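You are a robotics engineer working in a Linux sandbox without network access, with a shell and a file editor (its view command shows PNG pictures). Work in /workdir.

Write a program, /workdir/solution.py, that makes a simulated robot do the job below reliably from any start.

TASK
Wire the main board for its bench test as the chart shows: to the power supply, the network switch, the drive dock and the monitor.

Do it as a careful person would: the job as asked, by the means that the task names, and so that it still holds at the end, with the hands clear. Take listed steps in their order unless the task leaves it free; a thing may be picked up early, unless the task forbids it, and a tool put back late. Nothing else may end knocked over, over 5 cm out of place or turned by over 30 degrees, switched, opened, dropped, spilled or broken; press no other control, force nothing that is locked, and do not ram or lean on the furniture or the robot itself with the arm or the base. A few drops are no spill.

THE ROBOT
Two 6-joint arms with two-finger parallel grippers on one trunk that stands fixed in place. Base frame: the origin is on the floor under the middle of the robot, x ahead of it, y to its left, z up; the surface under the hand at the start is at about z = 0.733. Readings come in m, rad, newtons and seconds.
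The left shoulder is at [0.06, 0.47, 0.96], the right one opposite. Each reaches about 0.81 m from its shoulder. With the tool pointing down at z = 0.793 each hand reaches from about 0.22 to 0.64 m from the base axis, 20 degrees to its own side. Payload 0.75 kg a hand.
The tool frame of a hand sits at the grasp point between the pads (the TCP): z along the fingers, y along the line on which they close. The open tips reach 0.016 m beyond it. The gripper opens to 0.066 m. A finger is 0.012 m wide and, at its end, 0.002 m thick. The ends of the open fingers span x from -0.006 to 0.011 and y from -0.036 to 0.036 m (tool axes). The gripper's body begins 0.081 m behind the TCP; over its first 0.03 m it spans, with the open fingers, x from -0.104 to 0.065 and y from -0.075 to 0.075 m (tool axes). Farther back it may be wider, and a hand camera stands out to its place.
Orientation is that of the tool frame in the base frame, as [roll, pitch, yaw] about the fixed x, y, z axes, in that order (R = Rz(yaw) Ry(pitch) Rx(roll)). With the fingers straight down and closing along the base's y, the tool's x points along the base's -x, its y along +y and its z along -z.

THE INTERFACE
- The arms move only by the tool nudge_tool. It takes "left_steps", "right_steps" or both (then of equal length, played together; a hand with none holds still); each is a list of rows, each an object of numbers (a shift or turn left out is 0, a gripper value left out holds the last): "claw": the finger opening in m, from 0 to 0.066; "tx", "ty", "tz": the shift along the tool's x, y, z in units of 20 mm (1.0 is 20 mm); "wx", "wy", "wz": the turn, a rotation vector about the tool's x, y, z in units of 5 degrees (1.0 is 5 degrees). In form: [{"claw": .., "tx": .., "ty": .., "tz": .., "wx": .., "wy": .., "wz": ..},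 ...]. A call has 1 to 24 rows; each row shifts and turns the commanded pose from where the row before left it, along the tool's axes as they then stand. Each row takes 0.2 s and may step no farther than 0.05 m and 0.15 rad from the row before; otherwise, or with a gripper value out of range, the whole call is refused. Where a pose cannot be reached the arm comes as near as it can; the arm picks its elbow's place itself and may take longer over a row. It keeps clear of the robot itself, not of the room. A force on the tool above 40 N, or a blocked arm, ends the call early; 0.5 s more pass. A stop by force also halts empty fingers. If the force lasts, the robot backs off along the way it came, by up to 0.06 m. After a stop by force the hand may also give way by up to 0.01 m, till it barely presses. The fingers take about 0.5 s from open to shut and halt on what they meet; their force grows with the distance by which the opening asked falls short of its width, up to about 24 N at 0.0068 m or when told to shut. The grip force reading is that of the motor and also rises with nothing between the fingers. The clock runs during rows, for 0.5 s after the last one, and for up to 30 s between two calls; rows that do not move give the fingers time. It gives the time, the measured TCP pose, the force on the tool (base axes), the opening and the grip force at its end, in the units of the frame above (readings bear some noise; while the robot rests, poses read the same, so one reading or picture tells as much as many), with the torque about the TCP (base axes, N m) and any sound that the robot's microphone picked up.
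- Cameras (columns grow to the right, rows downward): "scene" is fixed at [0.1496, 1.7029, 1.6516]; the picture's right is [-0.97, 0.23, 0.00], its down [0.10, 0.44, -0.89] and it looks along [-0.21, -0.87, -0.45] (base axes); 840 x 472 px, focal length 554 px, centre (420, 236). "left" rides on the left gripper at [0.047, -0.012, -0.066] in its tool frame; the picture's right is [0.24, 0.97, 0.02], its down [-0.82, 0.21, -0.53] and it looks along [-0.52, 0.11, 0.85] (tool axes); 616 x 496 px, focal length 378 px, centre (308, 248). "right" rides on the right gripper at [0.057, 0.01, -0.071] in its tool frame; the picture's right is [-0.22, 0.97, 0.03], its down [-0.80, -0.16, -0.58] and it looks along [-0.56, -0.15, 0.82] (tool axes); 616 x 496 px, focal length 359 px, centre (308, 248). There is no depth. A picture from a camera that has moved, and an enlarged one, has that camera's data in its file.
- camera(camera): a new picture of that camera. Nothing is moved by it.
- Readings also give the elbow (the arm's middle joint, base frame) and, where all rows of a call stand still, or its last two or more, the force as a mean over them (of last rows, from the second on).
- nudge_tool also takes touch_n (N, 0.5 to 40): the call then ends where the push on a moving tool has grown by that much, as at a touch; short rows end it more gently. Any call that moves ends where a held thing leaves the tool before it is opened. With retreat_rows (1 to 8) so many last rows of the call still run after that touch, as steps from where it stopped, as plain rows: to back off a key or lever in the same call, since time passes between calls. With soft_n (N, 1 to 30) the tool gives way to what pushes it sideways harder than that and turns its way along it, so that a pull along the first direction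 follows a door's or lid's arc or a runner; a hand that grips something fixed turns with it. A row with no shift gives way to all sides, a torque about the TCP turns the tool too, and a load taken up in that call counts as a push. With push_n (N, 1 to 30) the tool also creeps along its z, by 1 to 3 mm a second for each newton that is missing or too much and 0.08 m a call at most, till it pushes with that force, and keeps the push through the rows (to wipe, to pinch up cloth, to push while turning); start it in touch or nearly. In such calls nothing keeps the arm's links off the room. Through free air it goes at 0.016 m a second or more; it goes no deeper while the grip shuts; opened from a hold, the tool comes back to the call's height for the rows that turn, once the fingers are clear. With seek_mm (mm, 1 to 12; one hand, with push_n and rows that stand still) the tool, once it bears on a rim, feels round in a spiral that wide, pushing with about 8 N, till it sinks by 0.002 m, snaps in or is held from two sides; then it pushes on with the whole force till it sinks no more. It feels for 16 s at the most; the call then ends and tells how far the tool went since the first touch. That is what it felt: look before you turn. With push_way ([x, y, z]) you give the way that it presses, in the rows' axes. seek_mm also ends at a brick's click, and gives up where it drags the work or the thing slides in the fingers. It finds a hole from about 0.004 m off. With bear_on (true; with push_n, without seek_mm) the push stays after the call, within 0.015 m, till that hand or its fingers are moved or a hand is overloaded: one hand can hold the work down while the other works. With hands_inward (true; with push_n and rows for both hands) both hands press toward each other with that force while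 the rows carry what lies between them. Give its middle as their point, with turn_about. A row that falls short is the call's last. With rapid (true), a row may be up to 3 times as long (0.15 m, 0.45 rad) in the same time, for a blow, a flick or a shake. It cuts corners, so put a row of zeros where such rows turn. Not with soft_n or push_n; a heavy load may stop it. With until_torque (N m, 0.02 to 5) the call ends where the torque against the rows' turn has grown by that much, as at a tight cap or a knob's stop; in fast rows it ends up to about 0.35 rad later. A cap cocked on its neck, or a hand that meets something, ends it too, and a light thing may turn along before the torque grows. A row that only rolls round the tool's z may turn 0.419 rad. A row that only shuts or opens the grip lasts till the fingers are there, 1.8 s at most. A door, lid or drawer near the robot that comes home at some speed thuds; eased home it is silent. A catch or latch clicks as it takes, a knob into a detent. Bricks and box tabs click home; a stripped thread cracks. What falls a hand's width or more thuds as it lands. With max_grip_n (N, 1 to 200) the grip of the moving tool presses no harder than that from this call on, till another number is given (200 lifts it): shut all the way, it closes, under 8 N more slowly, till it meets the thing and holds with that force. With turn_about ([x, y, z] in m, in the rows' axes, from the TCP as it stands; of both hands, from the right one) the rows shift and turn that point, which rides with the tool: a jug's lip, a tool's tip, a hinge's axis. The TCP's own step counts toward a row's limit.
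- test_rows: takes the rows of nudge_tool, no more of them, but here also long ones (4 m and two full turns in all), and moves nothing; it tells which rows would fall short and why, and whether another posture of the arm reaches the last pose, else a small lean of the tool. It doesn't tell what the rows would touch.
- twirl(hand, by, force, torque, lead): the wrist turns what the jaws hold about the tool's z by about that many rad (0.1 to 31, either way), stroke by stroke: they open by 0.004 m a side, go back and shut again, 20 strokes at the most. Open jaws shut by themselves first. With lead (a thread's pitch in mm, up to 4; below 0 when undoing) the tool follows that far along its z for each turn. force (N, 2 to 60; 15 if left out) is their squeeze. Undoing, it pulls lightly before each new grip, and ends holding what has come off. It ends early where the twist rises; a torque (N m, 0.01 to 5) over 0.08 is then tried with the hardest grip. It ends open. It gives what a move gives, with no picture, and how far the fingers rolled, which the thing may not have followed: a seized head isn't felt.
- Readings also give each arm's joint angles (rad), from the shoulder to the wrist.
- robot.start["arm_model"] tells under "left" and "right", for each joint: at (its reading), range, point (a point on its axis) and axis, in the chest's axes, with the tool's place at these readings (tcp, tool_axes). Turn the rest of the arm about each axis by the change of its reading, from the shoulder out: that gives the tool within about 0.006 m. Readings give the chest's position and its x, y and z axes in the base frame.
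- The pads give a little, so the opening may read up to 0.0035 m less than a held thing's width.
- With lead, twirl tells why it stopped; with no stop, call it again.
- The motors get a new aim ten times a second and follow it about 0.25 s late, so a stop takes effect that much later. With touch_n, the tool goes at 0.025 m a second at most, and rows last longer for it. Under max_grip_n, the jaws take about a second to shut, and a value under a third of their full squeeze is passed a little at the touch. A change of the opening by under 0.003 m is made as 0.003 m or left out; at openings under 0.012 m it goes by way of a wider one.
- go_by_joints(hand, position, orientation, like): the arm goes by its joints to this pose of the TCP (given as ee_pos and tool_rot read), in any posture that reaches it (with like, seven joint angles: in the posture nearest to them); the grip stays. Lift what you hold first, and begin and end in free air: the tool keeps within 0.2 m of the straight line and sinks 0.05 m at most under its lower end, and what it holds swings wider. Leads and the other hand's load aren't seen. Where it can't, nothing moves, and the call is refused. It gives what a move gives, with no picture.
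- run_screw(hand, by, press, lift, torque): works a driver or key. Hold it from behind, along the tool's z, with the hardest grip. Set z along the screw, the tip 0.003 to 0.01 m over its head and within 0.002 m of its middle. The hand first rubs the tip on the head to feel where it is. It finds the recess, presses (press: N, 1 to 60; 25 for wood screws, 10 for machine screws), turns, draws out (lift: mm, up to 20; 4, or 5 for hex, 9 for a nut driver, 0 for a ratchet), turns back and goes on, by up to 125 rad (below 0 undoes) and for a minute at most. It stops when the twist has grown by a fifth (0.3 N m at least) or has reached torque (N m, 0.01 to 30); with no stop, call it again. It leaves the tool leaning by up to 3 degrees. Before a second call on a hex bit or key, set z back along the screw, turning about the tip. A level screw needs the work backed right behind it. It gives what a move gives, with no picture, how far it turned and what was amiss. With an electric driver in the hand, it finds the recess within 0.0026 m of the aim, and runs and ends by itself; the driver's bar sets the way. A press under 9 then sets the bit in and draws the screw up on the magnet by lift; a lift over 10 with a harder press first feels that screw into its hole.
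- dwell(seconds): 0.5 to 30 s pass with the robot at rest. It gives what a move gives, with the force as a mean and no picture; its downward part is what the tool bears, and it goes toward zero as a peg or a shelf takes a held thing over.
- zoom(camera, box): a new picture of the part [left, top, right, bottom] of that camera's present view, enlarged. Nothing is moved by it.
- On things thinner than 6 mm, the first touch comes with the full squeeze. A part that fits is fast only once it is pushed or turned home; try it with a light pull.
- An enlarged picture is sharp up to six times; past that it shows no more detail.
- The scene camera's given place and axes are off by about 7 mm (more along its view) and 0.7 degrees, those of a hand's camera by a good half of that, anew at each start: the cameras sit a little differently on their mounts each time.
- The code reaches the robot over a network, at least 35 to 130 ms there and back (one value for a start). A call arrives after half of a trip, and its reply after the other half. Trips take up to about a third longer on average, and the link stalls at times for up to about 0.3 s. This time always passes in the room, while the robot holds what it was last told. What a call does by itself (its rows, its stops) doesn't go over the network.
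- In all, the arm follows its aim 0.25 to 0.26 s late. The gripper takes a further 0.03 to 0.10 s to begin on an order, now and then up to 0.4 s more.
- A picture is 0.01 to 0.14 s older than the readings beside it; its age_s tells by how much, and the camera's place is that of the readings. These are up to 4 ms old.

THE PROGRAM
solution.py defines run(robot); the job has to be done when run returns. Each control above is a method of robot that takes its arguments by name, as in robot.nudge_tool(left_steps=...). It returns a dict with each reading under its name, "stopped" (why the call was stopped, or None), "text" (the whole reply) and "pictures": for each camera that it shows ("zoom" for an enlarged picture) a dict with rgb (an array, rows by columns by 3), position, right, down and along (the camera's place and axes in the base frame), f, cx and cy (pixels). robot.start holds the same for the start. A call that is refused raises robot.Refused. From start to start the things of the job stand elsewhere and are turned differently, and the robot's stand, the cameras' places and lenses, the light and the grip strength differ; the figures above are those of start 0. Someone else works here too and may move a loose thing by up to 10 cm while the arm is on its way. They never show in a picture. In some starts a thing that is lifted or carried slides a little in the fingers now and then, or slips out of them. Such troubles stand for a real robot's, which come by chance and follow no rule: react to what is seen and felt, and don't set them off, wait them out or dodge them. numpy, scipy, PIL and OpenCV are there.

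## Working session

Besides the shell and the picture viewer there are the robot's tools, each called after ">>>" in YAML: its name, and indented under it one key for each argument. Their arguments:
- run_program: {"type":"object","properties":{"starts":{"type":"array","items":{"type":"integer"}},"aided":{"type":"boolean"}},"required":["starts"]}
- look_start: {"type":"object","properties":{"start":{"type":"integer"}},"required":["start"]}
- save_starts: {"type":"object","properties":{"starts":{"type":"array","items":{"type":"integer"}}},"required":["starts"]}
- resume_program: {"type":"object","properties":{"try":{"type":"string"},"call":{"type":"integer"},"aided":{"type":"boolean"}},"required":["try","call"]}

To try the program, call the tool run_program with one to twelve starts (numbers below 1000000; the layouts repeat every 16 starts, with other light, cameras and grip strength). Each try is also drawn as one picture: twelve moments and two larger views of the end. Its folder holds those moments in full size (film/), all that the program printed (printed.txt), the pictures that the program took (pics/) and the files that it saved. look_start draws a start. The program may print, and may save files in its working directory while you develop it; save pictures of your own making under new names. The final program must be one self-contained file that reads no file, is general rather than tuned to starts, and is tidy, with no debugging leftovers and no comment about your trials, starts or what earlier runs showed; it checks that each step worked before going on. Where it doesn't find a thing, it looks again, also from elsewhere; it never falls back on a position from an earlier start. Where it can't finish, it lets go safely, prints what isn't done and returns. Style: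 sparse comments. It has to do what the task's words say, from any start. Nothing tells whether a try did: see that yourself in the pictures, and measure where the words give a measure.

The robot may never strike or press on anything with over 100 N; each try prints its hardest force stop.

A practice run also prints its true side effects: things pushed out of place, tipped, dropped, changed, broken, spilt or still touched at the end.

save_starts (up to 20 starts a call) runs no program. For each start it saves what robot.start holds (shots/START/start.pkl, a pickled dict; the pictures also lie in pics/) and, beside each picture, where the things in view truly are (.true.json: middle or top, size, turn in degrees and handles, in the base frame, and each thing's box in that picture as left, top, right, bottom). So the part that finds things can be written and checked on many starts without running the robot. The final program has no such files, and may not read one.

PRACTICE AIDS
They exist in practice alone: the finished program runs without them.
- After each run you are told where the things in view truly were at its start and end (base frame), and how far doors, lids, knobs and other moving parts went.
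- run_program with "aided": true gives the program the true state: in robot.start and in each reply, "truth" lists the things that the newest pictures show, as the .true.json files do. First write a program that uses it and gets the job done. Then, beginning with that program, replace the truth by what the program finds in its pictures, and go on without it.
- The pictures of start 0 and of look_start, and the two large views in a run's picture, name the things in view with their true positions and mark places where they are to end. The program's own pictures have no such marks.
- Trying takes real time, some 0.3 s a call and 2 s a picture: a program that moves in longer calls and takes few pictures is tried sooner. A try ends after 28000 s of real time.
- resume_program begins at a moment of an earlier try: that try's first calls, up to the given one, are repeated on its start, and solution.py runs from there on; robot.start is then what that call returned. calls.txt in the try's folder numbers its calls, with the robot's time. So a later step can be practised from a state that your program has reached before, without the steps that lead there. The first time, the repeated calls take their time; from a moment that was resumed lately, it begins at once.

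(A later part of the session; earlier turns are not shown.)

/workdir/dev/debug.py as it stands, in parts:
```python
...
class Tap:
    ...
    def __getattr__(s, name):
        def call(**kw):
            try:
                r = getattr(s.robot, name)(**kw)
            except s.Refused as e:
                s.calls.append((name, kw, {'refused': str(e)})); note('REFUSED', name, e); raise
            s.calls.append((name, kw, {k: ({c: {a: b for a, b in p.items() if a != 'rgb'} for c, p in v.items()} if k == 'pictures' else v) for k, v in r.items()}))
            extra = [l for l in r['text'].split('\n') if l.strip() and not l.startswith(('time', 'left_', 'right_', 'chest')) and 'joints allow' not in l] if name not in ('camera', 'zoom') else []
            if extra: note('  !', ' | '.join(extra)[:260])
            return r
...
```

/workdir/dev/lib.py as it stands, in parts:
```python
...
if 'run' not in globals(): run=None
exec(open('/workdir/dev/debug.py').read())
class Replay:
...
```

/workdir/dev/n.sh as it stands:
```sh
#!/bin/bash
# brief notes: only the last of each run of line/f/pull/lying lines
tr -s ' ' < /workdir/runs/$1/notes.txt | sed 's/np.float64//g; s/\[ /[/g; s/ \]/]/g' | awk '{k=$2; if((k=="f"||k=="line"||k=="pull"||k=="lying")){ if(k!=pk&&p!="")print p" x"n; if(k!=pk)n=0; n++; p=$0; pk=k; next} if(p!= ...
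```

```bash
cd /workdir && cat src/30_kin.py src/40_bench.py
```

```text
# ---------------------------------------------------------------- arms

COMPLIANCE = 1 / np.array([190.0, 250, 290, 105, 115, 40])  # rad per N m


class Kinematics:
    """A six-joint arm with a spherical wrist, from the robot's own description of it."""

    def __init__(self, model, chest):
        axes = np.array(model["axis"])
        self.shoulder, elbow, wrist = np.array(model["point"])[[1, 3, 5]] + chest
        self.upper, self.fore = norm(elbow - self.shoulder), norm(wrist - elbow)
        self.hand = norm(np.add(model["tcp"], chest) - wrist)
        out = np.cross(axes[1], [0, 0, 1]) @ (elbow - self.shoulder)
        self.upper_zero = np.arctan2(elbow[2] - self.shoulder[2], out) + model["at"][1]
        self.sense = np.sign(axes[0, 2])
        self.lowest = model["range"][1][1] - 0.005

    def forward(self, q):
        upper, fore = self.upper_zero - q[1], np.pi / 2 - q[1] - q[2]
        swing = turn([0, 0, self.sense * q[0]])
        wrist = swing @ [self.upper * np.cos(upper) + self.fore * np.cos(fore), 0,
                         self.upper * np.sin(upper) + self.fore * np.sin(fore)]
        M = (swing @ turn([0, -fore, 0]) @ turn([self.sense * q[3], 0, 0]) @ turn([0, q[4], 0])
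             @ turn([self.sense * q[5], 0, 0]))
        return frame(M[:, ::-1] * (-1, 1, 1), self.shoulder + wrist + self.hand * M[:, 0])

    def wrist(self, T):
        return T[:3, 3] - self.hand * T[:3, 2] - self.shoulder

    def stretch(self, T):
        return norm(self.wrist(T)) / (self.upper + self.fore)

    def joints(self, T):
        """The posture with the wrist bent downward."""
        w = self.wrist(T)
        d, a, b = norm(w), self.upper, self.fore
        azimuth, rise = np.arctan2(w[1], w[0]), np.arcsin(w[2] / d)
        upper = rise + np.arccos(np.clip((a * a + d * d - b * b) / (2 * a * d), -1, 1))
        fore = rise - np.arccos(np.clip((b * b + d * d - a * a) / (2 * b * d), -1, 1))
        M = (turn([0, 0, azimuth]) @ turn([0, -fore, 0])).T @ np.c_[T[:3, 2], T[:3, 1], -T[:3, 0]]
        lift = self.upper_zero - upper
        return np.array([self.sense * azimuth, lift, np.pi / 2 - lift - fore,
                         self.sense * np.arctan2(M[1, 0], -M[2, 0]), np.arccos(np.clip(M[0, 0], -1, 1)),
                         self.sense * np.arctan2(M[0, 1], M[0, 2])])

    def jacobian(self, q):
        """Shift and turn of the tool, in its own axes, per turn of each joint."""
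        T = self.forward(q)
        return np.array([offset(T, self.forward(q + d)) for d in 1e-5 * np.eye(6)]).T / 1e-5

    def route(self, a, b, step):
        """Postures from a to b that keep the TCP on a straight line."""
        start, end = self.forward(a)[:3, 3], self.forward(b)[:3, 3]
        n = int(max(norm(end - start) / step, abs(b - a).max() / (4 * step))) + 1
        postures = []
        for u in np.arange(1, n + 1) / n:
            q = a + u * (b - a)
            for _ in range(2):
                J = self.jacobian(q)[:3, :3]
                miss = apply(inv(self.forward(q)), start + u * (end - start))
                q[:3] += np.linalg.solve(J.T @ J + 1e-3 * np.eye(3), J.T @ miss)
            postures.append(q)
        return postures


def tool_turn(heading, pitch):
    """Fingers pointing down and, by pitch, forward along the heading; the camera is behind them."""
    return turn([0, 0, heading]) @ turn([0, -pitch, 0]) @ np.diag([-1.0, 1, -1])


@functools.cache
def hand_points(opening):
    """Points on the hand, in tool axes, with the fingers this many mm apart."""
    points = []
    for z in (15, 8, 0, -10, -20, -35, -50, -65, -80):
        up = min(15 - z, 65)
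        for x in np.linspace(-2.2 - 0.35 * up, 7.8 + 0.25 * up, 3):
            points += [(x, side * (opening / 2 + y), z) for side in (1, -1) for y in (0, 2 + min(0.42 * up, 22))]
    for box in ([(-24, 24), (-75, 75), (-103, -81)], [(-30, 42), (-32, 32), (-230, -100)],
                [(-118, -30), (-28, 28), (-137, -99)]):
        points += itertools.product(*(np.linspace(a, b, int((b - a) / 25) + 2) for a, b in box))
    return np.array(points) * MM


def as_row(d):
    return dict(zip(("tx", "ty", "tz", "wx", "wy", "wz"), np.r_[d[:3] / 0.02, d[3:] / (5 * DEG)].tolist()))


class Arm:
    """One arm with its camera. Poses given and returned are true ones, not those that the motors read."""

    def __init__(self, robot, hand):
        self.robot, self.hand, self.reply = robot, hand, robot.start
        self.kin = Kinematics(robot.start["arm_model"][hand], np.array(robot.start["chest position"]))
        self.take(robot.start)
        self.command = self.read
        self.lens = View(robot.start["pictures"][hand])
        self.given_mount = inv(self.read) @ self.lens.pose
        self.errors = np.zeros(13)  # six joint offsets, shoulder sag, camera mount
        self.drag = np.zeros((2, 6))  # correction of the lag, for falling and rising joints
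        self.command_known = False

    def take(self, reply):
        self.reply = reply
        self.read = frame(Rotation.from_euler("xyz", reply[self.hand + "_tool_rot"]).as_matrix(),
                          reply[self.hand + "_ee_pos"])
        self.q = self.kin.joints(self.read)
        self.width = reply[self.hand + "_gripper_width"]
        self.force = np.array(reply[self.hand + "_force"])

    def reach(self, q):
        return self.kin.upper * np.cos(self.kin.upper_zero - q[1]) + self.kin.fore * np.sin(q[1] + q[2])

    def misread(self, q):
        return self.errors[:6] + np.eye(6)[1] * self.errors[6] * self.reach(q)

    def true_pose(self, q):
        return self.kin.forward(q + self.misread(q))

    def posture(self, T):
        q = self.kin.joints(T)
        return q - self.misread(q - self.misread(q))

    @property
    def pose(self):
        return self.true_pose(self.q)

    @property
    def mount(self):
        return moved(self.given_mount, self.errors[7:])

    def lag(self, q, way):
        """Where each joint comes to rest against its command, by weight and friction, after moving this way."""
        r = self.reach(q)
        sag = np.array([0, 0.045 * r, 0.0065, 0, 0.002, 0])
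        friction = np.array([0.0028, 0.002 + 0.026 * r, 0.0075, 0.002, 0.0035, 0.0025])
        return sag - way * friction + self.drag.mean(axis=0) + way * (self.drag[1] - self.drag[0]) / 2

    def jump(self, T):
        """A move by joints through free air; it also makes the commanded pose known again."""
        q = self.posture(T)
        T = self.kin.forward(q)
        self.take(self.robot.go_by_joints(
            hand=self.hand, position=T[:3, 3].tolist(), like=np.insert(q, 2, 0).tolist(),
            orientation=Rotation.from_matrix(T[:3, :3]).as_euler("xyz").tolist()))
        self.command, self.command_known = T, True

    def play(self, commands):
        """Sends joint commands as rows. False if the robot stopped on the way."""
        rows = []
        for q in commands:
            goal = self.kin.forward(q)
            d = offset(self.command, goal)
            for left in range(int(max(norm(d[:3]) / 0.045, norm(d[3:]) / 0.14)) + 1, 0, -1):
                d = offset(self.command, goal) / left
                rows.append(as_row(d))
                self.command = moved(self.command, d)
        for k in range(0, len(rows), 24):
            self.take(self.robot.nudge_tool(**{self.hand + "_steps": rows[k:k + 24]}))
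            if self.reply["stopped"] or "out of reach" in self.reply["text"]:
                self.command, self.command_known = self.kin.forward(self.q - self.lag(self.q, 0)), False
                return False
        return True

    def move(self, *poses, step=0.02):
        """Goes through the poses, leading each joint by its lag."""
        q, way, commands = self.q, np.zeros(6), []
        for T in poses:
            for ahead in self.kin.route(q, self.posture(T), step):
                way = np.clip(way + (ahead - q) / 0.0006, -1, 1)
                q = ahead
                commands.append(q - self.lag(q, way))
        q0 = self.q  #D
        if not self.play(commands):
            return False
        TRACE.append(("move", self.hand, q0, q, way, commands[-1], self.q))  #D
        miss = np.clip(self.q - q, -0.01, 0.01) * (abs(way) == 1)
        self.drag += miss * np.where([way < 0, way > 0], 0.4, 0.15)
        return True

    def settle(self, T, within, tries=4):
        for _ in range(tries):
            d = offset(self.pose, T)
            if norm(d[:3]) < within and norm(d[3:]) < 15 * within:
                return True
            self.move(T, step=0.01)
        return norm(offset(self.pose, T)[:3]) < 2 * within

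    def levers(self, q):
        """Joint torques per force at the fingertips (base axes)."""
        J = self.kin.jacobian(q)
        return (J[:3].T + np.cross(J[3:].T, FINGERTIP)) @ self.kin.forward(q)[:3, :3].T

    def bear(self, T, force, way):
        """Aims at T against a load. Returns how much more force along the way was needed, or None if stopped."""
        q = self.posture(T)
        levers = self.levers(q)
        command = q - self.lag(q, np.clip((q - self.q) / 0.0012, -1, 1)) + COMPLIANCE * (levers @ force)
        if self.room(command) < 0 or not self.play([command]):
            return None
        lever = levers @ way
        return lever @ (q - self.q) / (lever @ (COMPLIANCE * lever))

    def room(self, q):
        """How far the shoulder is from its stop, or the elbow from being straight."""
        return min(self.kin.lowest - q[1], self.kin.upper_zero + q[2] - np.pi / 2 - 0.16)

    def strain(self, T):
        """A cost for working at T; infinite if the arm cannot."""
        q = self.posture(T)
        if self.room(q) < 0.03 or q[2] > 2.9 or not 0.1 < q[4] < 2.1 or abs(q[3]) > 2.4 or abs(q[5]) > 2.95:
            return np.inf
        return float(3 * ramp(self.room(q), 0.2, 0.03) ** 2 + 3 * ramp(self.kin.stretch(T), 0.92, 0.99) ** 2
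                     + 5 * ramp(q[4], 0.4, 0.1) ** 2 + ramp(abs(q[3]), 1.5, 2.4))

    def body(self, T, opening):
        lens = self.mount[:3, 3] + 0.013 * np.vstack([np.eye(3), -np.eye(3)])
        return apply(T, np.vstack([hand_points(round(opening / MM)), lens]))

    def forearm(self, T):
        q = self.kin.joints(T)
        elbow = turn([0, 0, self.kin.sense * q[0]]) @ turn([0, q[1] - self.kin.upper_zero, 0])[:, 0] * self.kin.upper
        return self.kin.shoulder + np.linspace(elbow, self.kin.wrist(T), 12)

    def claw(self, opening):
        self.take(self.robot.nudge_tool(**{self.hand + "_steps": [{"claw": float(opening)}] * 2}))

    def picture(self, reply, name):
        view = View(reply["pictures"][name])
        self.q = view.q = self.kin.joints(view.pose @ inv(self.given_mount))
        view.arm, view.pose = self, self.pose @ self.mount
        return view

    def look(self, points=None, margin=25):
        """A picture, enlarged about these points if any are given."""
        if points is None:
            return self.picture(self.robot.camera(camera=self.hand), self.hand)
        size = np.array(self.lens.grey.shape[::-1])
        uv = np.clip(self.lens.project(inv(self.pose @ self.mount), points), 0, size)
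        half = size / 2 * np.clip(((np.ptp(uv, axis=0) + 2 * margin) / size).max(), 1 / 5, 1)
        middle = np.clip((uv.min(axis=0) + uv.max(axis=0)) / 2, half, size - half)
        box = np.r_[middle - half, middle + half].round().astype(int).tolist()
        return self.picture(self.robot.zoom(camera=self.hand, box=box), "zoom")


# ---------------------------------------------------------------- what stands and lies on the bench

# Viewpoints of the left hand, mirrored for the right: x, y, z, heading, pitch.
SURVEY = [(0.38, 0.46, 0.93, -42, 22), (0.33, 0.36, 0.93, -7, 10), (0.29, 0.24, 0.92, -7, 34),
          (0.33, 0.20, 0.93, -7, 8), (0.37, 0.16, 0.92, 40, 28), (0.33, 0.05, 0.93, -7, 8),
          (0.36, 0.10, 0.90, -40, 28), (0.30, 0.02, 0.90, -7, 36)]
REST = (0.30, 0.42, 0.99, 0, 0)
Sighting = namedtuple("Sighting", "view name pose weight")


def viewpoint(arm, x, y, z, heading, pitch):
    side = SIDE[arm.hand]
    return frame(tool_turn(side * heading * DEG, pitch * DEG), (x, side * y, z))


class Bench:
    def __init__(self, robot):
        self.arms = [Arm(robot, hand) for hand in SIDE]
        self.table, self.scale = 0.733, 1.0
        self.panels, self.tips, self.views, self.sightings = {}, {}, [], []
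        self.plugged = set()

    def in_view(self, view, T):
        return scaled(inv(view.pose) @ T, 1 / self.scale)

    def in_room(self, view, T):
        return view.pose @ scaled(T, self.scale)

    def standing(self, T):
        return upright((*T[:2, 3], self.table + SOCKET_Z * MM * self.scale), heading_of(T))

    def socket(self, name, colour):
        return self.panels[name] @ shift(y=sockets_of(name)[colour] * MM * self.scale)

    def faces(self, view, name):
        T = self.in_view(view, self.panels[name])
        return view.inside(view.project(T, (0, 0, 0))) and T[:3, 0] @ T[:3, 3] > 0.5 * norm(T[:3, 3])

    def find_panels(self, views):
        views = sorted(views, key=lambda view: -view.pose[2, 2])
        for swing in (0, 20, -20, 40, -40):
            for view in views:
                for name in set(PANELS) - set(self.panels):
                    ahead = np.arctan2(view.pose[1, 2], view.pose[0, 2])
                    fit = search_panel(view, name, self.table, [ahead + swing * DEG])
                    if fit:
                        self.panels[name] = self.standing(self.in_room(view, fit[0]))
        for view in views:
            for name, panel in self.panels.items():
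                fit = self.faces(view, name) and search_panel(view, name, self.table, [heading_of(panel)])
                if fit:
                    J = view.jacobian(*fit[:2]).reshape(-1, 6)
                    scatter = np.diag([0.0004 + 0.002 * fit[0][2, 3]] * 3 + [0.003] * 3) ** 2
                    weight = np.linalg.inv(np.linalg.cholesky(0.25 ** 2 * np.linalg.inv(J.T @ J) + scatter))
                    self.sightings.append(Sighting(view, name, fit[0], weight))

    def find_fingers(self, arm, views):
        bright = np.percentile([view.rgb.max(axis=2) for view in views], 80, axis=0).astype(np.float32)
        T, quality = fit_fingers(arm.lens, bright, inv(arm.given_mount), OPEN)
        if quality > 0.6:
            self.tips[arm] = apply(T, FINGERTIP)

    def calibrate(self):
        """Fits the arms' errors, the table's height, the scale and the panels' places to all sightings."""
        names = list(self.panels)
        usual = np.r_[[0.02] * 3, [0.04] * 3, 0.02, [0.005] * 3, [0.007] * 3]

        def misfit(x):
            self.arms[0].errors, self.arms[1].errors = x[:26].reshape(2, 13) * usual
            self.table, self.scale = x[26:28]
            for name, (px, py, heading) in zip(names, x[28:].reshape(-1, 3)):
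                self.panels[name] = self.standing(upright((px, py, 0), heading))
            for view in self.views:
                view.pose = view.arm.true_pose(view.q) @ view.arm.mount
            seen = [s.weight @ offset(s.pose, self.in_view(s.view, self.panels[s.name])) for s in self.sightings]
            seen = [e / (1 + (norm(e) / 5) ** 2) ** 0.4 for e in seen]
            tips = [(apply(arm.mount, tip) - FINGERTIP) / (0.3 * MM) for arm, tip in self.tips.items()]
            return np.concatenate([x[:26], [(self.scale - 1) / 0.1], *tips, *seen])

        places = [(*T[:2, 3], heading_of(T)) for T in self.panels.values()]
        misfit(least_squares(misfit, np.r_[np.zeros(26), self.table, self.scale, np.ravel(places)],
                             x_scale="jac", max_nfev=60, ftol=1e-5).x)

    def survey(self):
        for arm in self.arms:
            arm.jump(viewpoint(arm, *REST))
        for arm in self.arms:
            for spot in SURVEY:
                arm.move(viewpoint(arm, *spot), step=0.03)
                self.views.append(arm.look())
            self.find_fingers(arm, self.views[-len(SURVEY):])
            arm.move(viewpoint(arm, *REST), step=0.03)
        self.find_panels(self.views)
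        self.calibrate()

    def clearance(self, points):
        """Distance of each point from the nearest device or plugged-in plug; below 0 inside it."""
        gaps = []
        for name, panel in self.panels.items():
            x, y, z = np.moveaxis(apply(inv(panel), points) / (MM * self.scale), -1, 0)
            boxes = [(*box, 0) for box in SOLIDS[name]]
            boxes += [(-48, 0, middle, CHART[colour].body[1] / 2, SOCKET_Z + 7, SOCKET_Z - 7)
                      for colour, middle in sockets_of(name).items() if (name, colour) in self.plugged]
            for front, back, middle, half, top, bottom in boxes:
                d = np.stack([np.maximum(front - x, x - back), abs(y - middle) - half,
                              np.maximum(z + SOCKET_Z - top, bottom - SOCKET_Z - z)])
                gaps.append(np.linalg.norm(np.maximum(d, 0), axis=0) + np.minimum(d.max(axis=0), 0))
        return np.min(gaps, axis=0) * MM * self.scale

    def in_sight(self, view, points):
        rays = points + np.linspace(0, 0.8, 25)[:, None, None] * (view.pose[:3, 3] - points)
        return self.clearance(rays).min(axis=0, initial=1) > 0

    def mat_colour(self, view):
        spots = np.vstack([apply(panel, [(x, y, 0) for x in np.arange(-0.25, 0, 0.012)
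                                         for y in np.linspace(-0.5, 0.5, 12) * PANELS[name].size[1] * MM])
                           for name, panel in self.panels.items()])
        spots[:, 2] = self.table
        uv = view.project(inv(view.pose), spots)
        uv = uv[view.inside(uv) & self.in_sight(view, spots)].astype(int)
        rgb = view.rgb[uv[:, 1], uv[:, 0]] if len(uv) > 30 else view.rgb[:200:4, ::4].reshape(-1, 3)
        return np.median(rgb[rgb.max(axis=1) >= 0.6 * np.percentile(rgb.max(axis=1), 75)], axis=0)

    def loose_plugs(self, views, colour):
        """The plugs of a colour that lie on the table in these views, the surest first."""
        s, back = self.scale, max(panel[0, 3] for panel in self.panels.values()) + 0.06
        seen = []
        for view in views:
            mask = colour_masks(view, self.mat_colour(view))[colour]
            for T, quality in lying_plugs(view, scaled(view.pose, 1 / s), self.table / s, colour, mask,
                                          lambda p: (p[:, 0] * s < back) & self.in_sight(view, p * s)):
                seen.append((quality - 0.45, scaled(T, s)))
        plugs = []
        for weight, T in sorted(seen, key=lambda item: -item[0]):
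            same = [plug for plug in plugs if norm(middle_of(plug[1]) - middle_of(T)) < 0.013]
            if not same:
                plugs.append([weight, T])
            elif T[:3, 0] @ same[0][1][:3, 0] > 0.9:
                same[0][0] += weight
        note(colour, [(round(w, 2), xyh(T)) for w, T in plugs])  #D
        return [T for weight, T in sorted(plugs, key=lambda item: -item[0]) if weight > 0.1]
```

```bash
cd /workdir && sed -n 1,330p src/50_job.py
```

```text
# ---------------------------------------------------------------- the job

UP = np.array([0.0, 0.0, 1.0])
Grasp = namedtuple("Grasp", "cost arm grip opening")


class Setback(Exception):
    """A step did not work; the plug is tried afresh."""


def around(T, xs, ys, zs):
    return apply(T, np.array(list(itertools.product(xs, ys, zs))) * MM)


def raised(T, height):
    return shift(z=height) @ T


class Job(Bench):
    def other(self, arm):
        return self.arms[arm is self.arms[0]]

    def gap_to_other(self, arm, T, opening, its_pose=None):
        other = self.other(arm)
        its_pose = other.pose if its_pose is None else its_pose
        if norm(its_pose[:3, 3] - T[:3, 3]) > 0.5:
            return 0.2
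        mine = ((arm.body(T, opening), 0), (arm.forearm(T), 0.04))
        its = ((other.body(its_pose, other.width), 0), (other.forearm(its_pose), 0.04))
        return min(cKDTree(a).query(b)[0].min() - ra - rb for a, ra in mine for b, rb in its)

    def gap(self, arm, T, opening):
        return min(self.clearance(arm.body(T, opening)).min(), self.clearance(arm.forearm(T)).min() - 0.035)

    def travel(self, arm, goal, step=0.025):
        """Goes to the goal, by a higher or nearer way if the straight one passes something too closely."""
        def lifted(T, height, back):
            return shift(-back, 0, max(0, self.table + height - T[2, 3])) @ T

        best = (-1, None)
        for height, back in ((0, 0), (0.1, 0.02), (0.14, 0.04), (0.1, 0.08), (0.19, 0.04), (0.19, 0.1), (0.26, 0.08)):
            way = [lifted(arm.pose, height, back), lifted(goal, height, back), goal] if height else [goal]
            postures = [arm.kin.joints(T) for T in [arm.pose, *way]]
            path = [arm.kin.forward(q) for a, b in itertools.pairwise(postures) for q in arm.kin.route(a, b, 0.03)]
            gaps = [min(self.gap(arm, T, arm.width), self.gap_to_other(arm, T, arm.width)) for T in [arm.pose, *path]]
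            best = max(best, (min(gaps), way), key=lambda item: item[0])
            if min(gaps) > min(0.018, gaps[0] - 0.002, gaps[-1] - 0.002):
                break
        if height:  #D
            note("travel", arm.hand, height, back, best[0] / MM)  #D
        if not arm.move(*best[1], step=step):
            raise Setback("the arm was stopped on its way")

    def rest(self, arm):
        goal = viewpoint(arm, *REST)
        if norm(arm.pose[:3, 3] - goal[:3, 3]) > 0.03:
            self.travel(arm, goal, 0.035)
        if not arm.command_known:
            arm.jump(goal)

    # ------------------------------------------------------------ looking

    def overlook(self, arm, point, heading, pitch, distance):
        """Takes a picture with the point in the part of the view that the fingers leave free."""
        R = tool_turn(heading, pitch)
        ray = arm.mount[:3, :3] @ [0, -0.25, 0.97]
        T = frame(R, point - R @ (arm.mount[:3, 3] + distance * ray))
        while (arm.strain(T) > 4 and arm.kin.stretch(T) > 0.85) or self.gap(arm, T, arm.width) < 0.02:
            T = shift(-0.007, 0.007 * SIDE[arm.hand] * (arm.kin.stretch(T) > 0.85), 0.005) @ T
        self.rest(self.other(arm))
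        self.travel(arm, T)
        return arm.look()

    def nearer_arm(self, point):
        return self.arms[int(point[1] < 0)]

    def find_plug(self, colour, near):
        """The loose plug of this colour that lies nearest to where it is expected."""
        ys = [panel[1, 3] for panel in self.panels.values()]
        front = np.median([panel[0, 3] for panel in self.panels.values()])
        spots = [np.array([front - back, y, self.table]) for back in (0.08, 0.2)
                 for y in np.linspace(min(ys) - 0.03, max(ys) + 0.03, 6)]
        spots.sort(key=lambda spot: norm(spot - near))
        for k, spot in enumerate([near, near, *spots[:8]]):
            arm = self.nearer_arm(spot)
            if arm.width < OPEN - 0.004:
                arm.claw(OPEN)
            heading = -SIDE[arm.hand] * (40 if k == 1 else 10) * DEG
            plugs = self.loose_plugs([self.overlook(arm, spot, heading, 0, 0.24)], colour)
            plugs = plugs[:2 - sum(c == colour for _, c in self.plugged)]
            if plugs:
                return min(plugs, key=lambda T: norm(middle_of(T) - near))
        raise Setback("no loose plug was found")

    def find_panel(self, arm, name):
        """Looks for a device that is not where it was."""
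        last = self.panels[name]
        for side, distance in ((0, 0.3), (0.09, 0.3), (-0.09, 0.3), (0, 0.38)):
            heading = np.clip(heading_of(last), -0.6, 0.6)
            view = self.overlook(arm, apply(last, (0, side, 0)), heading, 25 * DEG, distance)
            fit = search_panel(view, name, self.table, heading_of(last) + np.array([0, 15, -15, 30, -30]) * DEG)
            if fit:
                self.panels[name] = self.standing(self.in_room(view, fit[0]))
                note("found again", name, mmdeg(offset(last, self.panels[name])))  #D
                return
        raise Setback(f"the {name} was not found")

    def track_panel(self, view, name, reach=8, slack=1.5 * DEG):
        guess = self.in_view(view, self.standing(self.panels[name]))
        fit = fit_panel(view, name, guess, reach, (0.4 * DEG, 0.4 * DEG, slack))
        if fit:
            self.panels[name] = self.in_room(view, fit[0])
        self.marks = len(fit[1]) if fit else 0  #D
        return bool(fit)

    def track_plug(self, view, colour, held, slack):
        """The plug's pose in the hand, or None if it is not seen there."""
        T, quality = fit_plug(view, colour, self.in_view(view, view.arm.pose @ held), slack)
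        self.quality = quality  #D
        return inv(view.arm.pose) @ self.in_room(view, T) if quality > 0.4 else None

    def sight(self, arm, name, colour, held, slack=1.5 * DEG):
        """Measures the held plug and its socket in one picture."""
        if arm.width < 0.6 * CHART[colour].body[1] * MM:
            raise Setback("the plug slipped out of the fingers")
        frame_points = [around(arm.pose @ held, (-42, 0), (-12, 12), (0,)),
                        around(self.socket(name, colour), (0,), (-60, 60), (-38, 25))]
        view = arm.look(np.vstack(frame_points), 10)
        seen = self.track_panel(view, name, slack=slack)
        now = self.track_plug(view, colour, held, [3 * MM, 1 * MM, 3 * MM, 0.5 * DEG, 5 * DEG, 0.5 * DEG])
        if now is None:
            raise Setback("the plug is not seen in the fingers")
        return now, seen

    # ------------------------------------------------------------ taking and laying down

    def grip_on(self, colour, pitch, skew=0.0):
        """The tool's pose in the frame of a plug that it holds by the sides."""
        R = tool_turn(skew, pitch)
        height = 1.5 + 5 * np.sin(abs(pitch)) - CHART[colour].body[2] * self.scale / 2
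        back = (17 + 4 * ramp(pitch, 18 * DEG, 8 * DEG)) * self.scale
        return frame(R, np.array([-back, 0, height]) * MM - R @ FINGERTIP)

    def grasps(self, colour, plug):
        width = CHART[colour].body[1] * MM * self.scale
        for arm, pitch, skew in itertools.product(self.arms, range(-10, 45, 5), (0, 15, -15, 30, -30)):
            grip = self.grip_on(colour, pitch * DEG, skew * DEG)
            T, opening = plug @ grip, width + 0.011 + 0.0003 * abs(skew)
            cost = arm.strain(T) + abs(skew) / 8 + ((pitch - 20) / 15) ** 2
            if cost < np.inf and arm.strain(raised(T, 0.06)) < np.inf and (T @ arm.mount)[2, 3] > self.table + 0.028:
                gap = min(self.gap(arm, raised(T, height), opening) for height in (0, 0.02, 0.04))
                if gap > 0.001:
                    yield Grasp(cost + 3 * ramp(gap, 0.01, 0), arm, grip, opening), self.grip_on(colour, pitch * DEG)

    def plugging_cost(self, arm, name, colour, grip):
        socket = self.socket(name, colour)
        gap = self.gap(arm, socket @ grip, CHART[colour].body[1] * MM + 0.006)
        cost = arm.strain(socket @ shift(0.008) @ grip) + 0.5 * arm.strain(socket @ shift(-0.045) @ grip)
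        if name != "board":
            cost += min(arm.strain(socket @ shift(0.07) @ grip), 8) / 2
        return cost + 3 * ramp(gap, 0.008, 0) if gap > 0.001 else np.inf

    def plan(self, name, colour, plug):
        """A grasp that serves for plugging in, or else one and a place from which the plug is taken anew."""
        grasps = sorted(self.grasps(colour, plug), key=lambda item: item[0].cost)[:30]
        plans = [(g.cost + self.plugging_cost(g.arm, name, colour, grip), g, None) for g, grip in grasps]
        if plans and min(plan[0] for plan in plans) > 9:
            socket = self.socket(name, colour)
            finals = [(arm, self.grip_on(colour, p * DEG)) for arm in self.arms for p in range(5, 40, 5)]
            finals = [(self.plugging_cost(arm, name, colour, grip), arm, grip) for arm, grip in finals]
            for back, side, swing in itertools.product((0.1, 0.13, 0.16), (0, 0.04, -0.04), (0, 0.3, -0.3)):
                place = upright((*apply(socket, (-back, side, 0))[:2], self.lying_height(colour)),
                                heading_of(socket) + swing)
                then = min(cost + arm.strain(place @ grip) for cost, arm, grip in finals) + abs(swing)
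                then += 10 * norm(place[:3, 3] - plug[:3, 3]) + self.crowding(colour, place)
                plans += [(7 + g.cost + g.arm.strain(place @ grip) + then, g, place) for g, grip in grasps[:6]]
        cost, grasp, place = min(plans, key=lambda plan: plan[0], default=(np.inf, None, None))
        if cost == np.inf:
            raise Setback("the plug lies where it cannot be taken")
        note("plan", xyh(plug), grasp.arm.hand, "cost", cost, "pitch", np.arccos(-grasp.grip[2, 2]) / DEG,  #D
             "open", grasp.opening / MM, "relay " + xyh(place) if place is not None else "")  #D
        return grasp, place

    def lying_height(self, colour):
        return self.table + CHART[colour].body[2] / 2 * MM * self.scale

    def crowding(self, colour, place):
        others = [spot for key, spot in self.expected.items() if key not in self.plugged]
        nearest = min(norm(spot - middle_of(place)) for spot in others)
        return 5 * ramp(nearest, 0.06, 0.03) + 10 * ramp(self.clearance(middle_of(place) + 0.035 * UP), 0.06, 0.03)

    def refit_lying(self, arm, colour, plug):
        view = arm.look(around(plug, (-50, 20), (-22, 22), (0,)))
        roll = 0.1 if colour == "red" else 6
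        T, quality = fit_plug(view, colour, self.in_view(view, plug), [5 * MM] * 3 + [roll * DEG, 5 * DEG, 8 * DEG], 4)
        found = self.in_room(view, T)
        note("  lying", quality, mmdeg(offset(plug, found)))  #D
        if quality < 0.5:
            raise Setback("the plug is no longer where it was seen")
        middle, flat = middle_of(found), found[2, 2] > np.cos(4 * DEG)
        above = middle[2] - self.lying_height(colour)
        if above < 0 or (flat and above < 0.003):
            ray = middle - view.pose[:3, 3]
            middle = middle - ray * (above - np.clip(above / 2, -0.0005, 0.0005)) / ray[2]
        return (upright(middle, heading_of(found)) if flat else frame(found[:3, :3], middle)) @ shift(15 * MM)

    def pick(self, grasp, colour, plug):
        """Takes the plug up and returns its pose in the hand."""
        arm, grip = grasp.arm, grasp.grip
        self.rest(self.other(arm))
        arm.claw(grasp.opening)
        self.travel(arm, raised(plug @ grip, 0.07))
        arm.move(raised(plug @ grip, 0.04))
        for _ in range(3):
            before, plug = plug, self.refit_lying(arm, colour, plug)
            if arm.pose[2, 3] - (plug @ grip)[2, 3] < 0.025 and norm(middle_of(plug) - middle_of(before)) < 0.003:
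                break
            arm.settle(raised(plug @ grip, 0.017), 1.5 * MM)
        if not arm.settle(plug @ grip, 1.2 * MM, 3):
            note("  short", mmdeg(offset(plug, arm.pose @ inv(grip))), arm.force)  #D
            if arm.pose[2, 3] - (plug @ grip)[2, 3] > 0.0045:
                raise Setback("the fingers did not get down beside the plug")
        arm.claw(0)
        self.holding = (arm, colour)
        across = apply(inv(arm.pose), middle_of(plug)) * (1, 0, 1)
        axis = (arm.pose[:3, :3].T @ plug[:3, 0]) * (1, 0, 1)
        axis /= norm(axis)
        self.held = frame(np.c_[axis, (0, 1, 0), np.cross(axis, (0, 1, 0))], across) @ shift(15 * MM)
        note("  width", arm.width / MM - CHART[colour].body[1] * self.scale)  #D
        if not -2.3 < arm.width / MM - CHART[colour].body[1] * self.scale < 0.5:
            raise Setback("the fingers did not close on the plug's sides")
        arm.move(raised(arm.pose, 0.03), step=0.01)
        view = arm.look(around(arm.pose @ self.held, (-45, 10), (-15, 15), (0,)))
        held = self.track_plug(view, colour, self.held, [4 * MM, 1 * MM, 4 * MM, 1 * DEG, 10 * DEG, 1 * DEG])
        if held is None:
            raise Setback("the plug is not seen in the fingers")
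        note("  in hand", self.quality, mmdeg(offset(self.held, held)))  #D
        self.held = held

    def carry(self, arm, goal):
        """Brings the held plug to a pose, over the leads that are already plugged in."""
        height = self.table + 0.075
        plug = arm.pose @ self.held
        self.travel(arm, raised(plug, max(0, height - plug[2, 3])) @ shift(-0.015) @ inv(self.held), 0.012)
        self.travel(arm, raised(goal, max(0, height - goal[2, 3])) @ inv(self.held), 0.015)

    def lay_down(self, arm, place):
        self.carry(arm, place)
        arm.move(raised(place, 0.012) @ inv(self.held), step=0.012)
        arm.settle(place @ inv(self.held), 1.5 * MM, 2)
        self.let_go(arm)

    def let_go(self, arm):
        arm.claw(min(OPEN, arm.width + 0.011))
        self.holding = None
        clear = raised(arm.pose @ shift(z=-0.012), 0.015)
        arm.move(clear, raised(clear @ shift(z=-0.02), max(0.02, self.table + 0.07 - clear[2, 3])), step=0.01)

    # ------------------------------------------------------------ holding a device

    def plan_hold(self, arm, name, colour, busy):
        """A pose in which this arm presses the device down while the other one works at the poses busy."""
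        if name == "board":
            spots = [(15, y, 54.5) for c, y in sockets_of(name).items() if c != colour]
            spots += [(48, y, 31) for y in (-108, -56, 0, 56, 108)]
        else:
            spots = [(x, y, PANELS[name].size[2]) for x in (20, 38) for y in (-30, 0, 30)]
        options = []
        for (x, y, z), swing, pitch, roll in itertools.product(spots, (0, 20, -20, -40), (25, 40, 50, 60),
                                                               range(-135, 136, 45)):
            point = apply(self.panels[name], np.array([x, y, z - SOCKET_Z]) * MM * self.scale)
            out = point - arm.kin.shoulder
            R = tool_turn(np.arctan2(out[1], out[0]) + SIDE[arm.hand] * swing * DEG, pitch * DEG)
            R = R @ turn([0, 0, roll * DEG])
            T = frame(R, point - R @ FINGERTIP + abs(5 * MM * R[2, 0]) * UP)
            cost = arm.strain(raised(T, -0.015)) + arm.strain(raised(T, 0.04)) / 2
            options.append((cost + abs(y - sockets_of(name)[colour]) / 40 + pitch / 40 + abs(roll) / 150 + (z < 40), T))
        for cost, T in sorted(options, key=lambda item: item[0]):
            if cost > 12:
                break
            body = arm.body(T, 0)
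            body = body[np.linalg.norm(body - apply(T, FINGERTIP), axis=1) > 0.03]
            if self.clearance(body).min() > 0.004 and all(
                    self.gap_to_other(arm, raised(T, height), 0, pose) > 0.02 for pose in busy for height in (0, 0.03)):
                note("hold", cost, apply(inv(self.panels[name]) @ T, FINGERTIP) / MM, arm.posture(T))  #D
                return T
        return None

    def hold(self, arm, T):
        arm.claw(0)
        self.travel(arm, raised(T, 0.03) @ shift(z=-0.06), 0.03)
        self.pressing = (arm, T)
        arm.move(raised(T, 0.03))
        arm.settle(raised(T, 0.008), 2 * MM, 2)
        force = 0.0
        for _ in range(14):
            height = arm.pose[2, 3] - T[2, 3] - 0.004
            more = arm.bear(raised(T, height), -force * UP, -UP)
            if more is None or height < -0.016 or force + more > 20:
                break
            force = max(0, force + more)
        note("  pressing", force, more, mmdeg(offset(T, arm.pose)), arm.force)  #D

    def end_hold(self):
        if self.pressing:
            (arm, T), self.pressing = self.pressing, None
            arm.move(raised(T, 0.03), raised(T, 0.03) @ shift(z=-0.06), step=0.012)
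            self.rest(arm)

    # ------------------------------------------------------------ plugging in

    def level_socket(self, name, colour):
        socket = self.socket(name, colour)
        return upright(socket[:3, 3], heading_of(socket))

    def approach(self, arm, name, colour):
        """Brings the plug in front of its socket and makes sure that the device is still there."""
        for _ in range(3):
            self.carry(arm, self.socket(name, colour) @ shift(-0.06))
            view = arm.look()
            if self.track_panel(view, name, 12, 5 * DEG):
                return
            arm.move(self.socket(name, colour) @ shift(-0.07, 0, 0.008) @ inv(self.held), step=0.012)
            if self.track_panel(arm.look(), name, 12, 5 * DEG):
                return
            self.find_panel(arm, name)
        raise Setback(f"the {name} is not seen from in front of its socket")
```

```bash
cd /workdir && sed -n 331,800p src/50_job.py
```

```text
    def line_up(self, arm, name, colour):
        tip = CHART[colour].tip * MM * self.scale
        for gap in (0.025, 0.01, 0.004, 0.003, 0.0025, 0.003, 0.0025, 0.003, 0.0025):
            if not arm.move(self.level_socket(name, colour) @ shift(-tip - gap) @ inv(self.held), step=0.007):
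                break
            self.held, seen = self.sight(arm, name, colour, self.held)
            miss = offset(self.level_socket(name, colour), arm.pose @ self.held @ shift(tip))
            note("  line", self.quality, self.marks, mmdeg(miss))  #D
            if miss[0] > -0.0055 and norm(miss[1:3]) < 0.9 * MM and norm(miss[3:]) < 2 * DEG:
                return
        raise Setback("the plug could not be lined up")

    def row_heading(self):
        """The way that the row of devices faces, and with it the rail behind them."""
        middles = np.array([apply(panel, (0.065, 0, 0)) for panel in self.panels.values()])
        return -np.arctan(np.polyfit(middles[:, 1], middles[:, 0], 1)[0])

    def push_home(self, arm, name, colour):
        """Pushes until the plug snaps in, following the device if it slides back to the rail."""
        tip, held = CHART[colour].tip * MM * self.scale, self.held
        trail, force, snapped, step = [self.level_socket(name, colour)], 0.0, False, 0.003
        square = self.row_heading()
        for _ in range(70):
            socket = trail[-1]
            depth = offset(socket, arm.pose @ held)[0]
            askew = wrap(heading_of(socket) - square)
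            steer = np.sign(askew) * ramp(abs(askew), 15 * DEG, 25 * DEG) * (norm(offset(trail[0], socket)[:2]) > 0.004)
            steer *= not self.pressing and not snapped
            aim = socket @ upright((step * (1 - 0.7 * abs(steer)), 0.004 * steer, 0), -0.035 * steer) @ shift(depth)
            more = arm.bear(aim @ inv(held), force * socket[:3, 0] + 3 * steer * socket[:3, 1], socket[:3, 0])
            if more is None:
                break
            was_snapped, snapped = snapped, snapped or "snap" in arm.reply["text"]
            self.held, seen = self.sight(arm, name, colour, self.held, 4 * DEG)
            trail.append(self.level_socket(name, colour))
            inside = offset(trail[-1], arm.pose @ self.held)
            slid = offset(socket, trail[-1])[0]
            note("  f %.0f" % (force + more), (socket[:3, :3].T @ arm.force).round().astype(int), self.quality, self.marks,  #D
                 mmdeg(inside)[[0, 1, 2, 4, 5]], "dev", mmdeg(offset(trail[0], trail[-1]))[[0, 1, 5]],  #D
                 "slip", offset(held, self.held)[0] / MM)  #D
            if (was_snapped or force + more > 22) and inside[0] > -1.1 * MM:
                return trail
            if inside[0] < 1.2 * MM - tip and (force + more > 9 or offset(trail[0], trail[-1])[0] > 0.006):
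                raise Setback("the plug met the rim of its socket")
            if force + more > 30 or norm(arm.force) > 37:
                break
            force = max(0, force + 0.8 * more)
            step = 0.0045 if slid > 0.003 else 0.003 if force < 18 else 0.002
        if snapped:
            return trail
        raise Setback("the plug did not go home")

    def draw_back(self, arm, name, colour, trail):
        """Brings a device that has slid far back along its trail, by a light pull on the seated plug."""
        def astray(socket):
            middle = shift(0.065)
            d = offset(trail[0] @ middle, socket @ middle)
            return max(norm(d[:2]) / 0.05, abs(d[5]) / (30 * DEG))

        force, held = 0.0, self.held
        for _ in range(60 * (astray(trail[-1]) > 0.85)):
            socket = self.level_socket(name, colour)
            if astray(socket) < 0.75:
                break
            while len(trail) > 1 and (norm(offset(socket, trail[-1])[:2]) < 0.015 or astray(trail[-1]) > astray(socket)):
                trail.pop()
            d = offset(socket, trail[-1]) * (1, 1, 0, 0, 0, 1)
            way = socket[:3, :3] @ d[:3] / norm(d[:3])
            aim = moved(socket, d * 0.004 / norm(d[:3])) @ shift(offset(socket, arm.pose @ held)[0])
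            more = arm.bear(aim @ inv(held), force * way, way)
            self.held, seen = self.sight(arm, name, colour, self.held, 4 * DEG)
            inside = offset(self.level_socket(name, colour), arm.pose @ self.held)
            note("  pull %.0f" % (force + more), (socket[:3, :3].T @ arm.force).round().astype(int), self.quality, self.marks,  #D
                 mmdeg(inside)[[0, 1, 2, 4, 5]], "dev", mmdeg(offset(trail[0], self.socket(name, colour)))[[0, 1, 5]])  #D
            if inside[0] < -2.5 * MM:
                return False
            if more is None or force + more > 15:
                break
            force = max(0, force + 0.8 * more)
        return True

    def plug_in(self, arm, name, colour):
        self.approach(arm, name, colour)
        busy = [self.socket(name, colour) @ shift(x) @ inv(self.held) for x in (-0.035, 0.008)] + [arm.pose]
        hold = self.plan_hold(self.other(arm), name, colour, busy)
        if hold is not None:
            self.hold(self.other(arm), hold)
        self.line_up(arm, name, colour)
        trail = self.push_home(arm, name, colour)
        if not self.pressing and not self.draw_back(arm, name, colour, trail):
            self.push_home(arm, name, colour)
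        arm.play([arm.q - arm.lag(arm.q, 0)])
        self.let_go(arm)
        self.plugged.add((name, colour))
        self.end_hold()

    def put_away(self, name, colour):
        """After a setback: lays down what is held and clears both hands."""
        if self.holding:
            arm = self.holding[0]
            plug = arm.pose @ self.held
            if arm.width > 0.004 and plug[2, 3] > self.table + 0.02:
                back = 0.04 if self.clearance(plug[:3, 3]) < 0.04 else 0
                arm.move(plug @ shift(-back) @ inv(self.held), step=0.006)
                self.end_hold()
                place = upright((*plug[:2, 3], self.lying_height(colour)), heading_of(plug)) @ shift(-2.3 * back)
                self.lay_down(arm, place)
            else:
                self.let_go(arm)
            self.expected[name, colour] = np.r_[arm.pose[:2, 3], self.table]
        self.end_hold()
        for arm in self.arms:
            arm.move(raised(arm.pose, max(0, self.table + 0.08 - arm.pose[2, 3])), step=0.012)
            if not arm.command_known:
                self.rest(arm)

    def connect(self, name, colour):
        for _ in range(6):
            try:
                plug = self.find_plug(colour, self.expected[name, colour])
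                self.expected[name, colour] = middle_of(plug)
                grasp, place = self.plan(name, colour, plug)
                self.pick(grasp, colour, plug)
                if place is None:
                    self.plug_in(grasp.arm, name, colour)
                    return
                self.lay_down(grasp.arm, place)
                self.expected[name, colour] = middle_of(place)
            except Setback as setback:
                note("SETBACK", setback)  #D
                print(f"{colour} plug for the {name}: {setback}")
                self.put_away(name, colour)

    def work(self):
        self.holding = self.pressing = self.held = None
        self.expected = {}
        self.survey()
        for colour in ("yellow", "blue", "red", "white"):
            names = sorted(("board", CHART[colour].device), key=lambda name: self.socket(name, colour)[1, 3])
            spots = [middle_of(T) for T in self.loose_plugs(self.views, colour)[:2]]
            spots = spots or [apply(self.socket(name, colour), (-0.12, 0, -0.04)) for name in names]
            spots.sort(key=lambda spot: spot[1])
            ends = [(names[0], spots[0]), (names[1], spots[-1])]
            ends.sort(key=lambda end: norm(self.socket(end[0], colour)[:3, 3] - end[1]))
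            self.expected.update({(name, colour): spot for name, spot in ends})
        for name, colour in self.expected:
            note("=====", name, colour)  #D
            self.connect(name, colour)
        for arm in self.arms:
            self.rest(arm)
        note("PLUGGED", len(self.plugged))  #D


def run(robot):
    Job(robot).work()
```

```bash
cd /workdir && python3 - <<'E'
import re
s=open('dev/debug.py').read()
s=s.replace("not l.startswith(('time', 'left_', 'right_', 'chest'))","not l.startswith(('time', 'left_', 'right_', 'chest', 'stops so far'))").replace("[:260]","[:150]")
open('dev/debug.py','w').write(s)
s=open('dev/n.sh').read()
s=s.replace("tr -s ' ' < /workdir/runs/$1/notes.txt |","tr -s ' ' < /workdir/runs/$1/notes.txt | grep -v '! stops so far[^|]*$' |")
open('dev/n.sh','w').write(s)
E
cd dev && cat > t.py <<'E'
exec(open('lib.py').read())
R=Replay('/workdir/runs/013_start0')
print(len(R.calls))
for k,(n,kw,r) in enumerate(R.calls):
    if r.get('stopped'): print(k,n,kw,'\n',r['text'][:1800]); break
E
python3 t.py; tail -3 /workdir/runs/013_start0/calls.txt; ls /workdir/runs/013_start0 /workdir/runs/013_start0/film
```

```text
1193
333 nudge_tool {'right_steps': [{'tx': 0.14154128480529105, 'ty': 0.0004293586659681603, 'tz': 0.39232201711412173, 'wx': 0.17623710765173373, 'wy': 0.13248825888779703, 'wz': 0.11584371120472552}]} 
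 time: 317.1
left_ee_pos: [0.5566, 0.0202, 0.8047]
left_tool_rot: [-3.08, 0.691, 2.094]
left_force: [1.2, -0.8, 3.4]
left_wrist_torque: [0.04, 0.11, -0.07]
left_gripper_width: 0.0
left_gripper_force: 18.4
left_joint angles: [0.646, 0.969, 0.0, 1.021, 0.572, 0.599, -0.812]
left_elbow: [0.2852, 0.301, 1.0811]
right_ee_pos: [0.5318, -0.1148, 0.7867]
right_tool_rot: [-3.098, 0.283, -3.063]
right_force: [-8.1, -5.8, 3.8]
right_wrist_torque: [0.15, -0.2, 0.0]
right_gripper_width: 0.0166
right_gripper_force: 23.5
right_joint angles: [0.714, 0.913, 0.0, 1.061, -0.244, 0.977, 0.757]
right_elbow: [0.2671, -0.291, 1.0961]
right joints allow a turn about the tool's z of: [2.269, -3.665]
chest position: [-0.0004, -0.0001, 0.9599]
chest axes: [[1.0, 0.0, 0.0003], [0.0, 1.0, 0.0001], [-0.0003, -0.0001, 1.0]]
stops so far: 1, the hardest at 40 N
stopped in row 1 (right hand): the force on the tool passed its limit at 40 N (the readings are from after the stop); the commanded pose is now the measured one
1191 1251.3 s nudge_tool
1192 1252.3 s nudge_tool
1193 1254.9 s nudge_tool
/workdir/runs/013_start0:
calls.txt
film
film.png
log.pkl
notes.txt
pics
printed.txt
solution.py

/workdir/runs/013_start0/film:
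00_0s.png
01_42s.png
02_104s.png
03_147s.png
04_207s.png
05_317s.png
06_438s.png
07_667s.png
08_781s.png
09_913s.png
10_1126s.png
11_1255s.png
```

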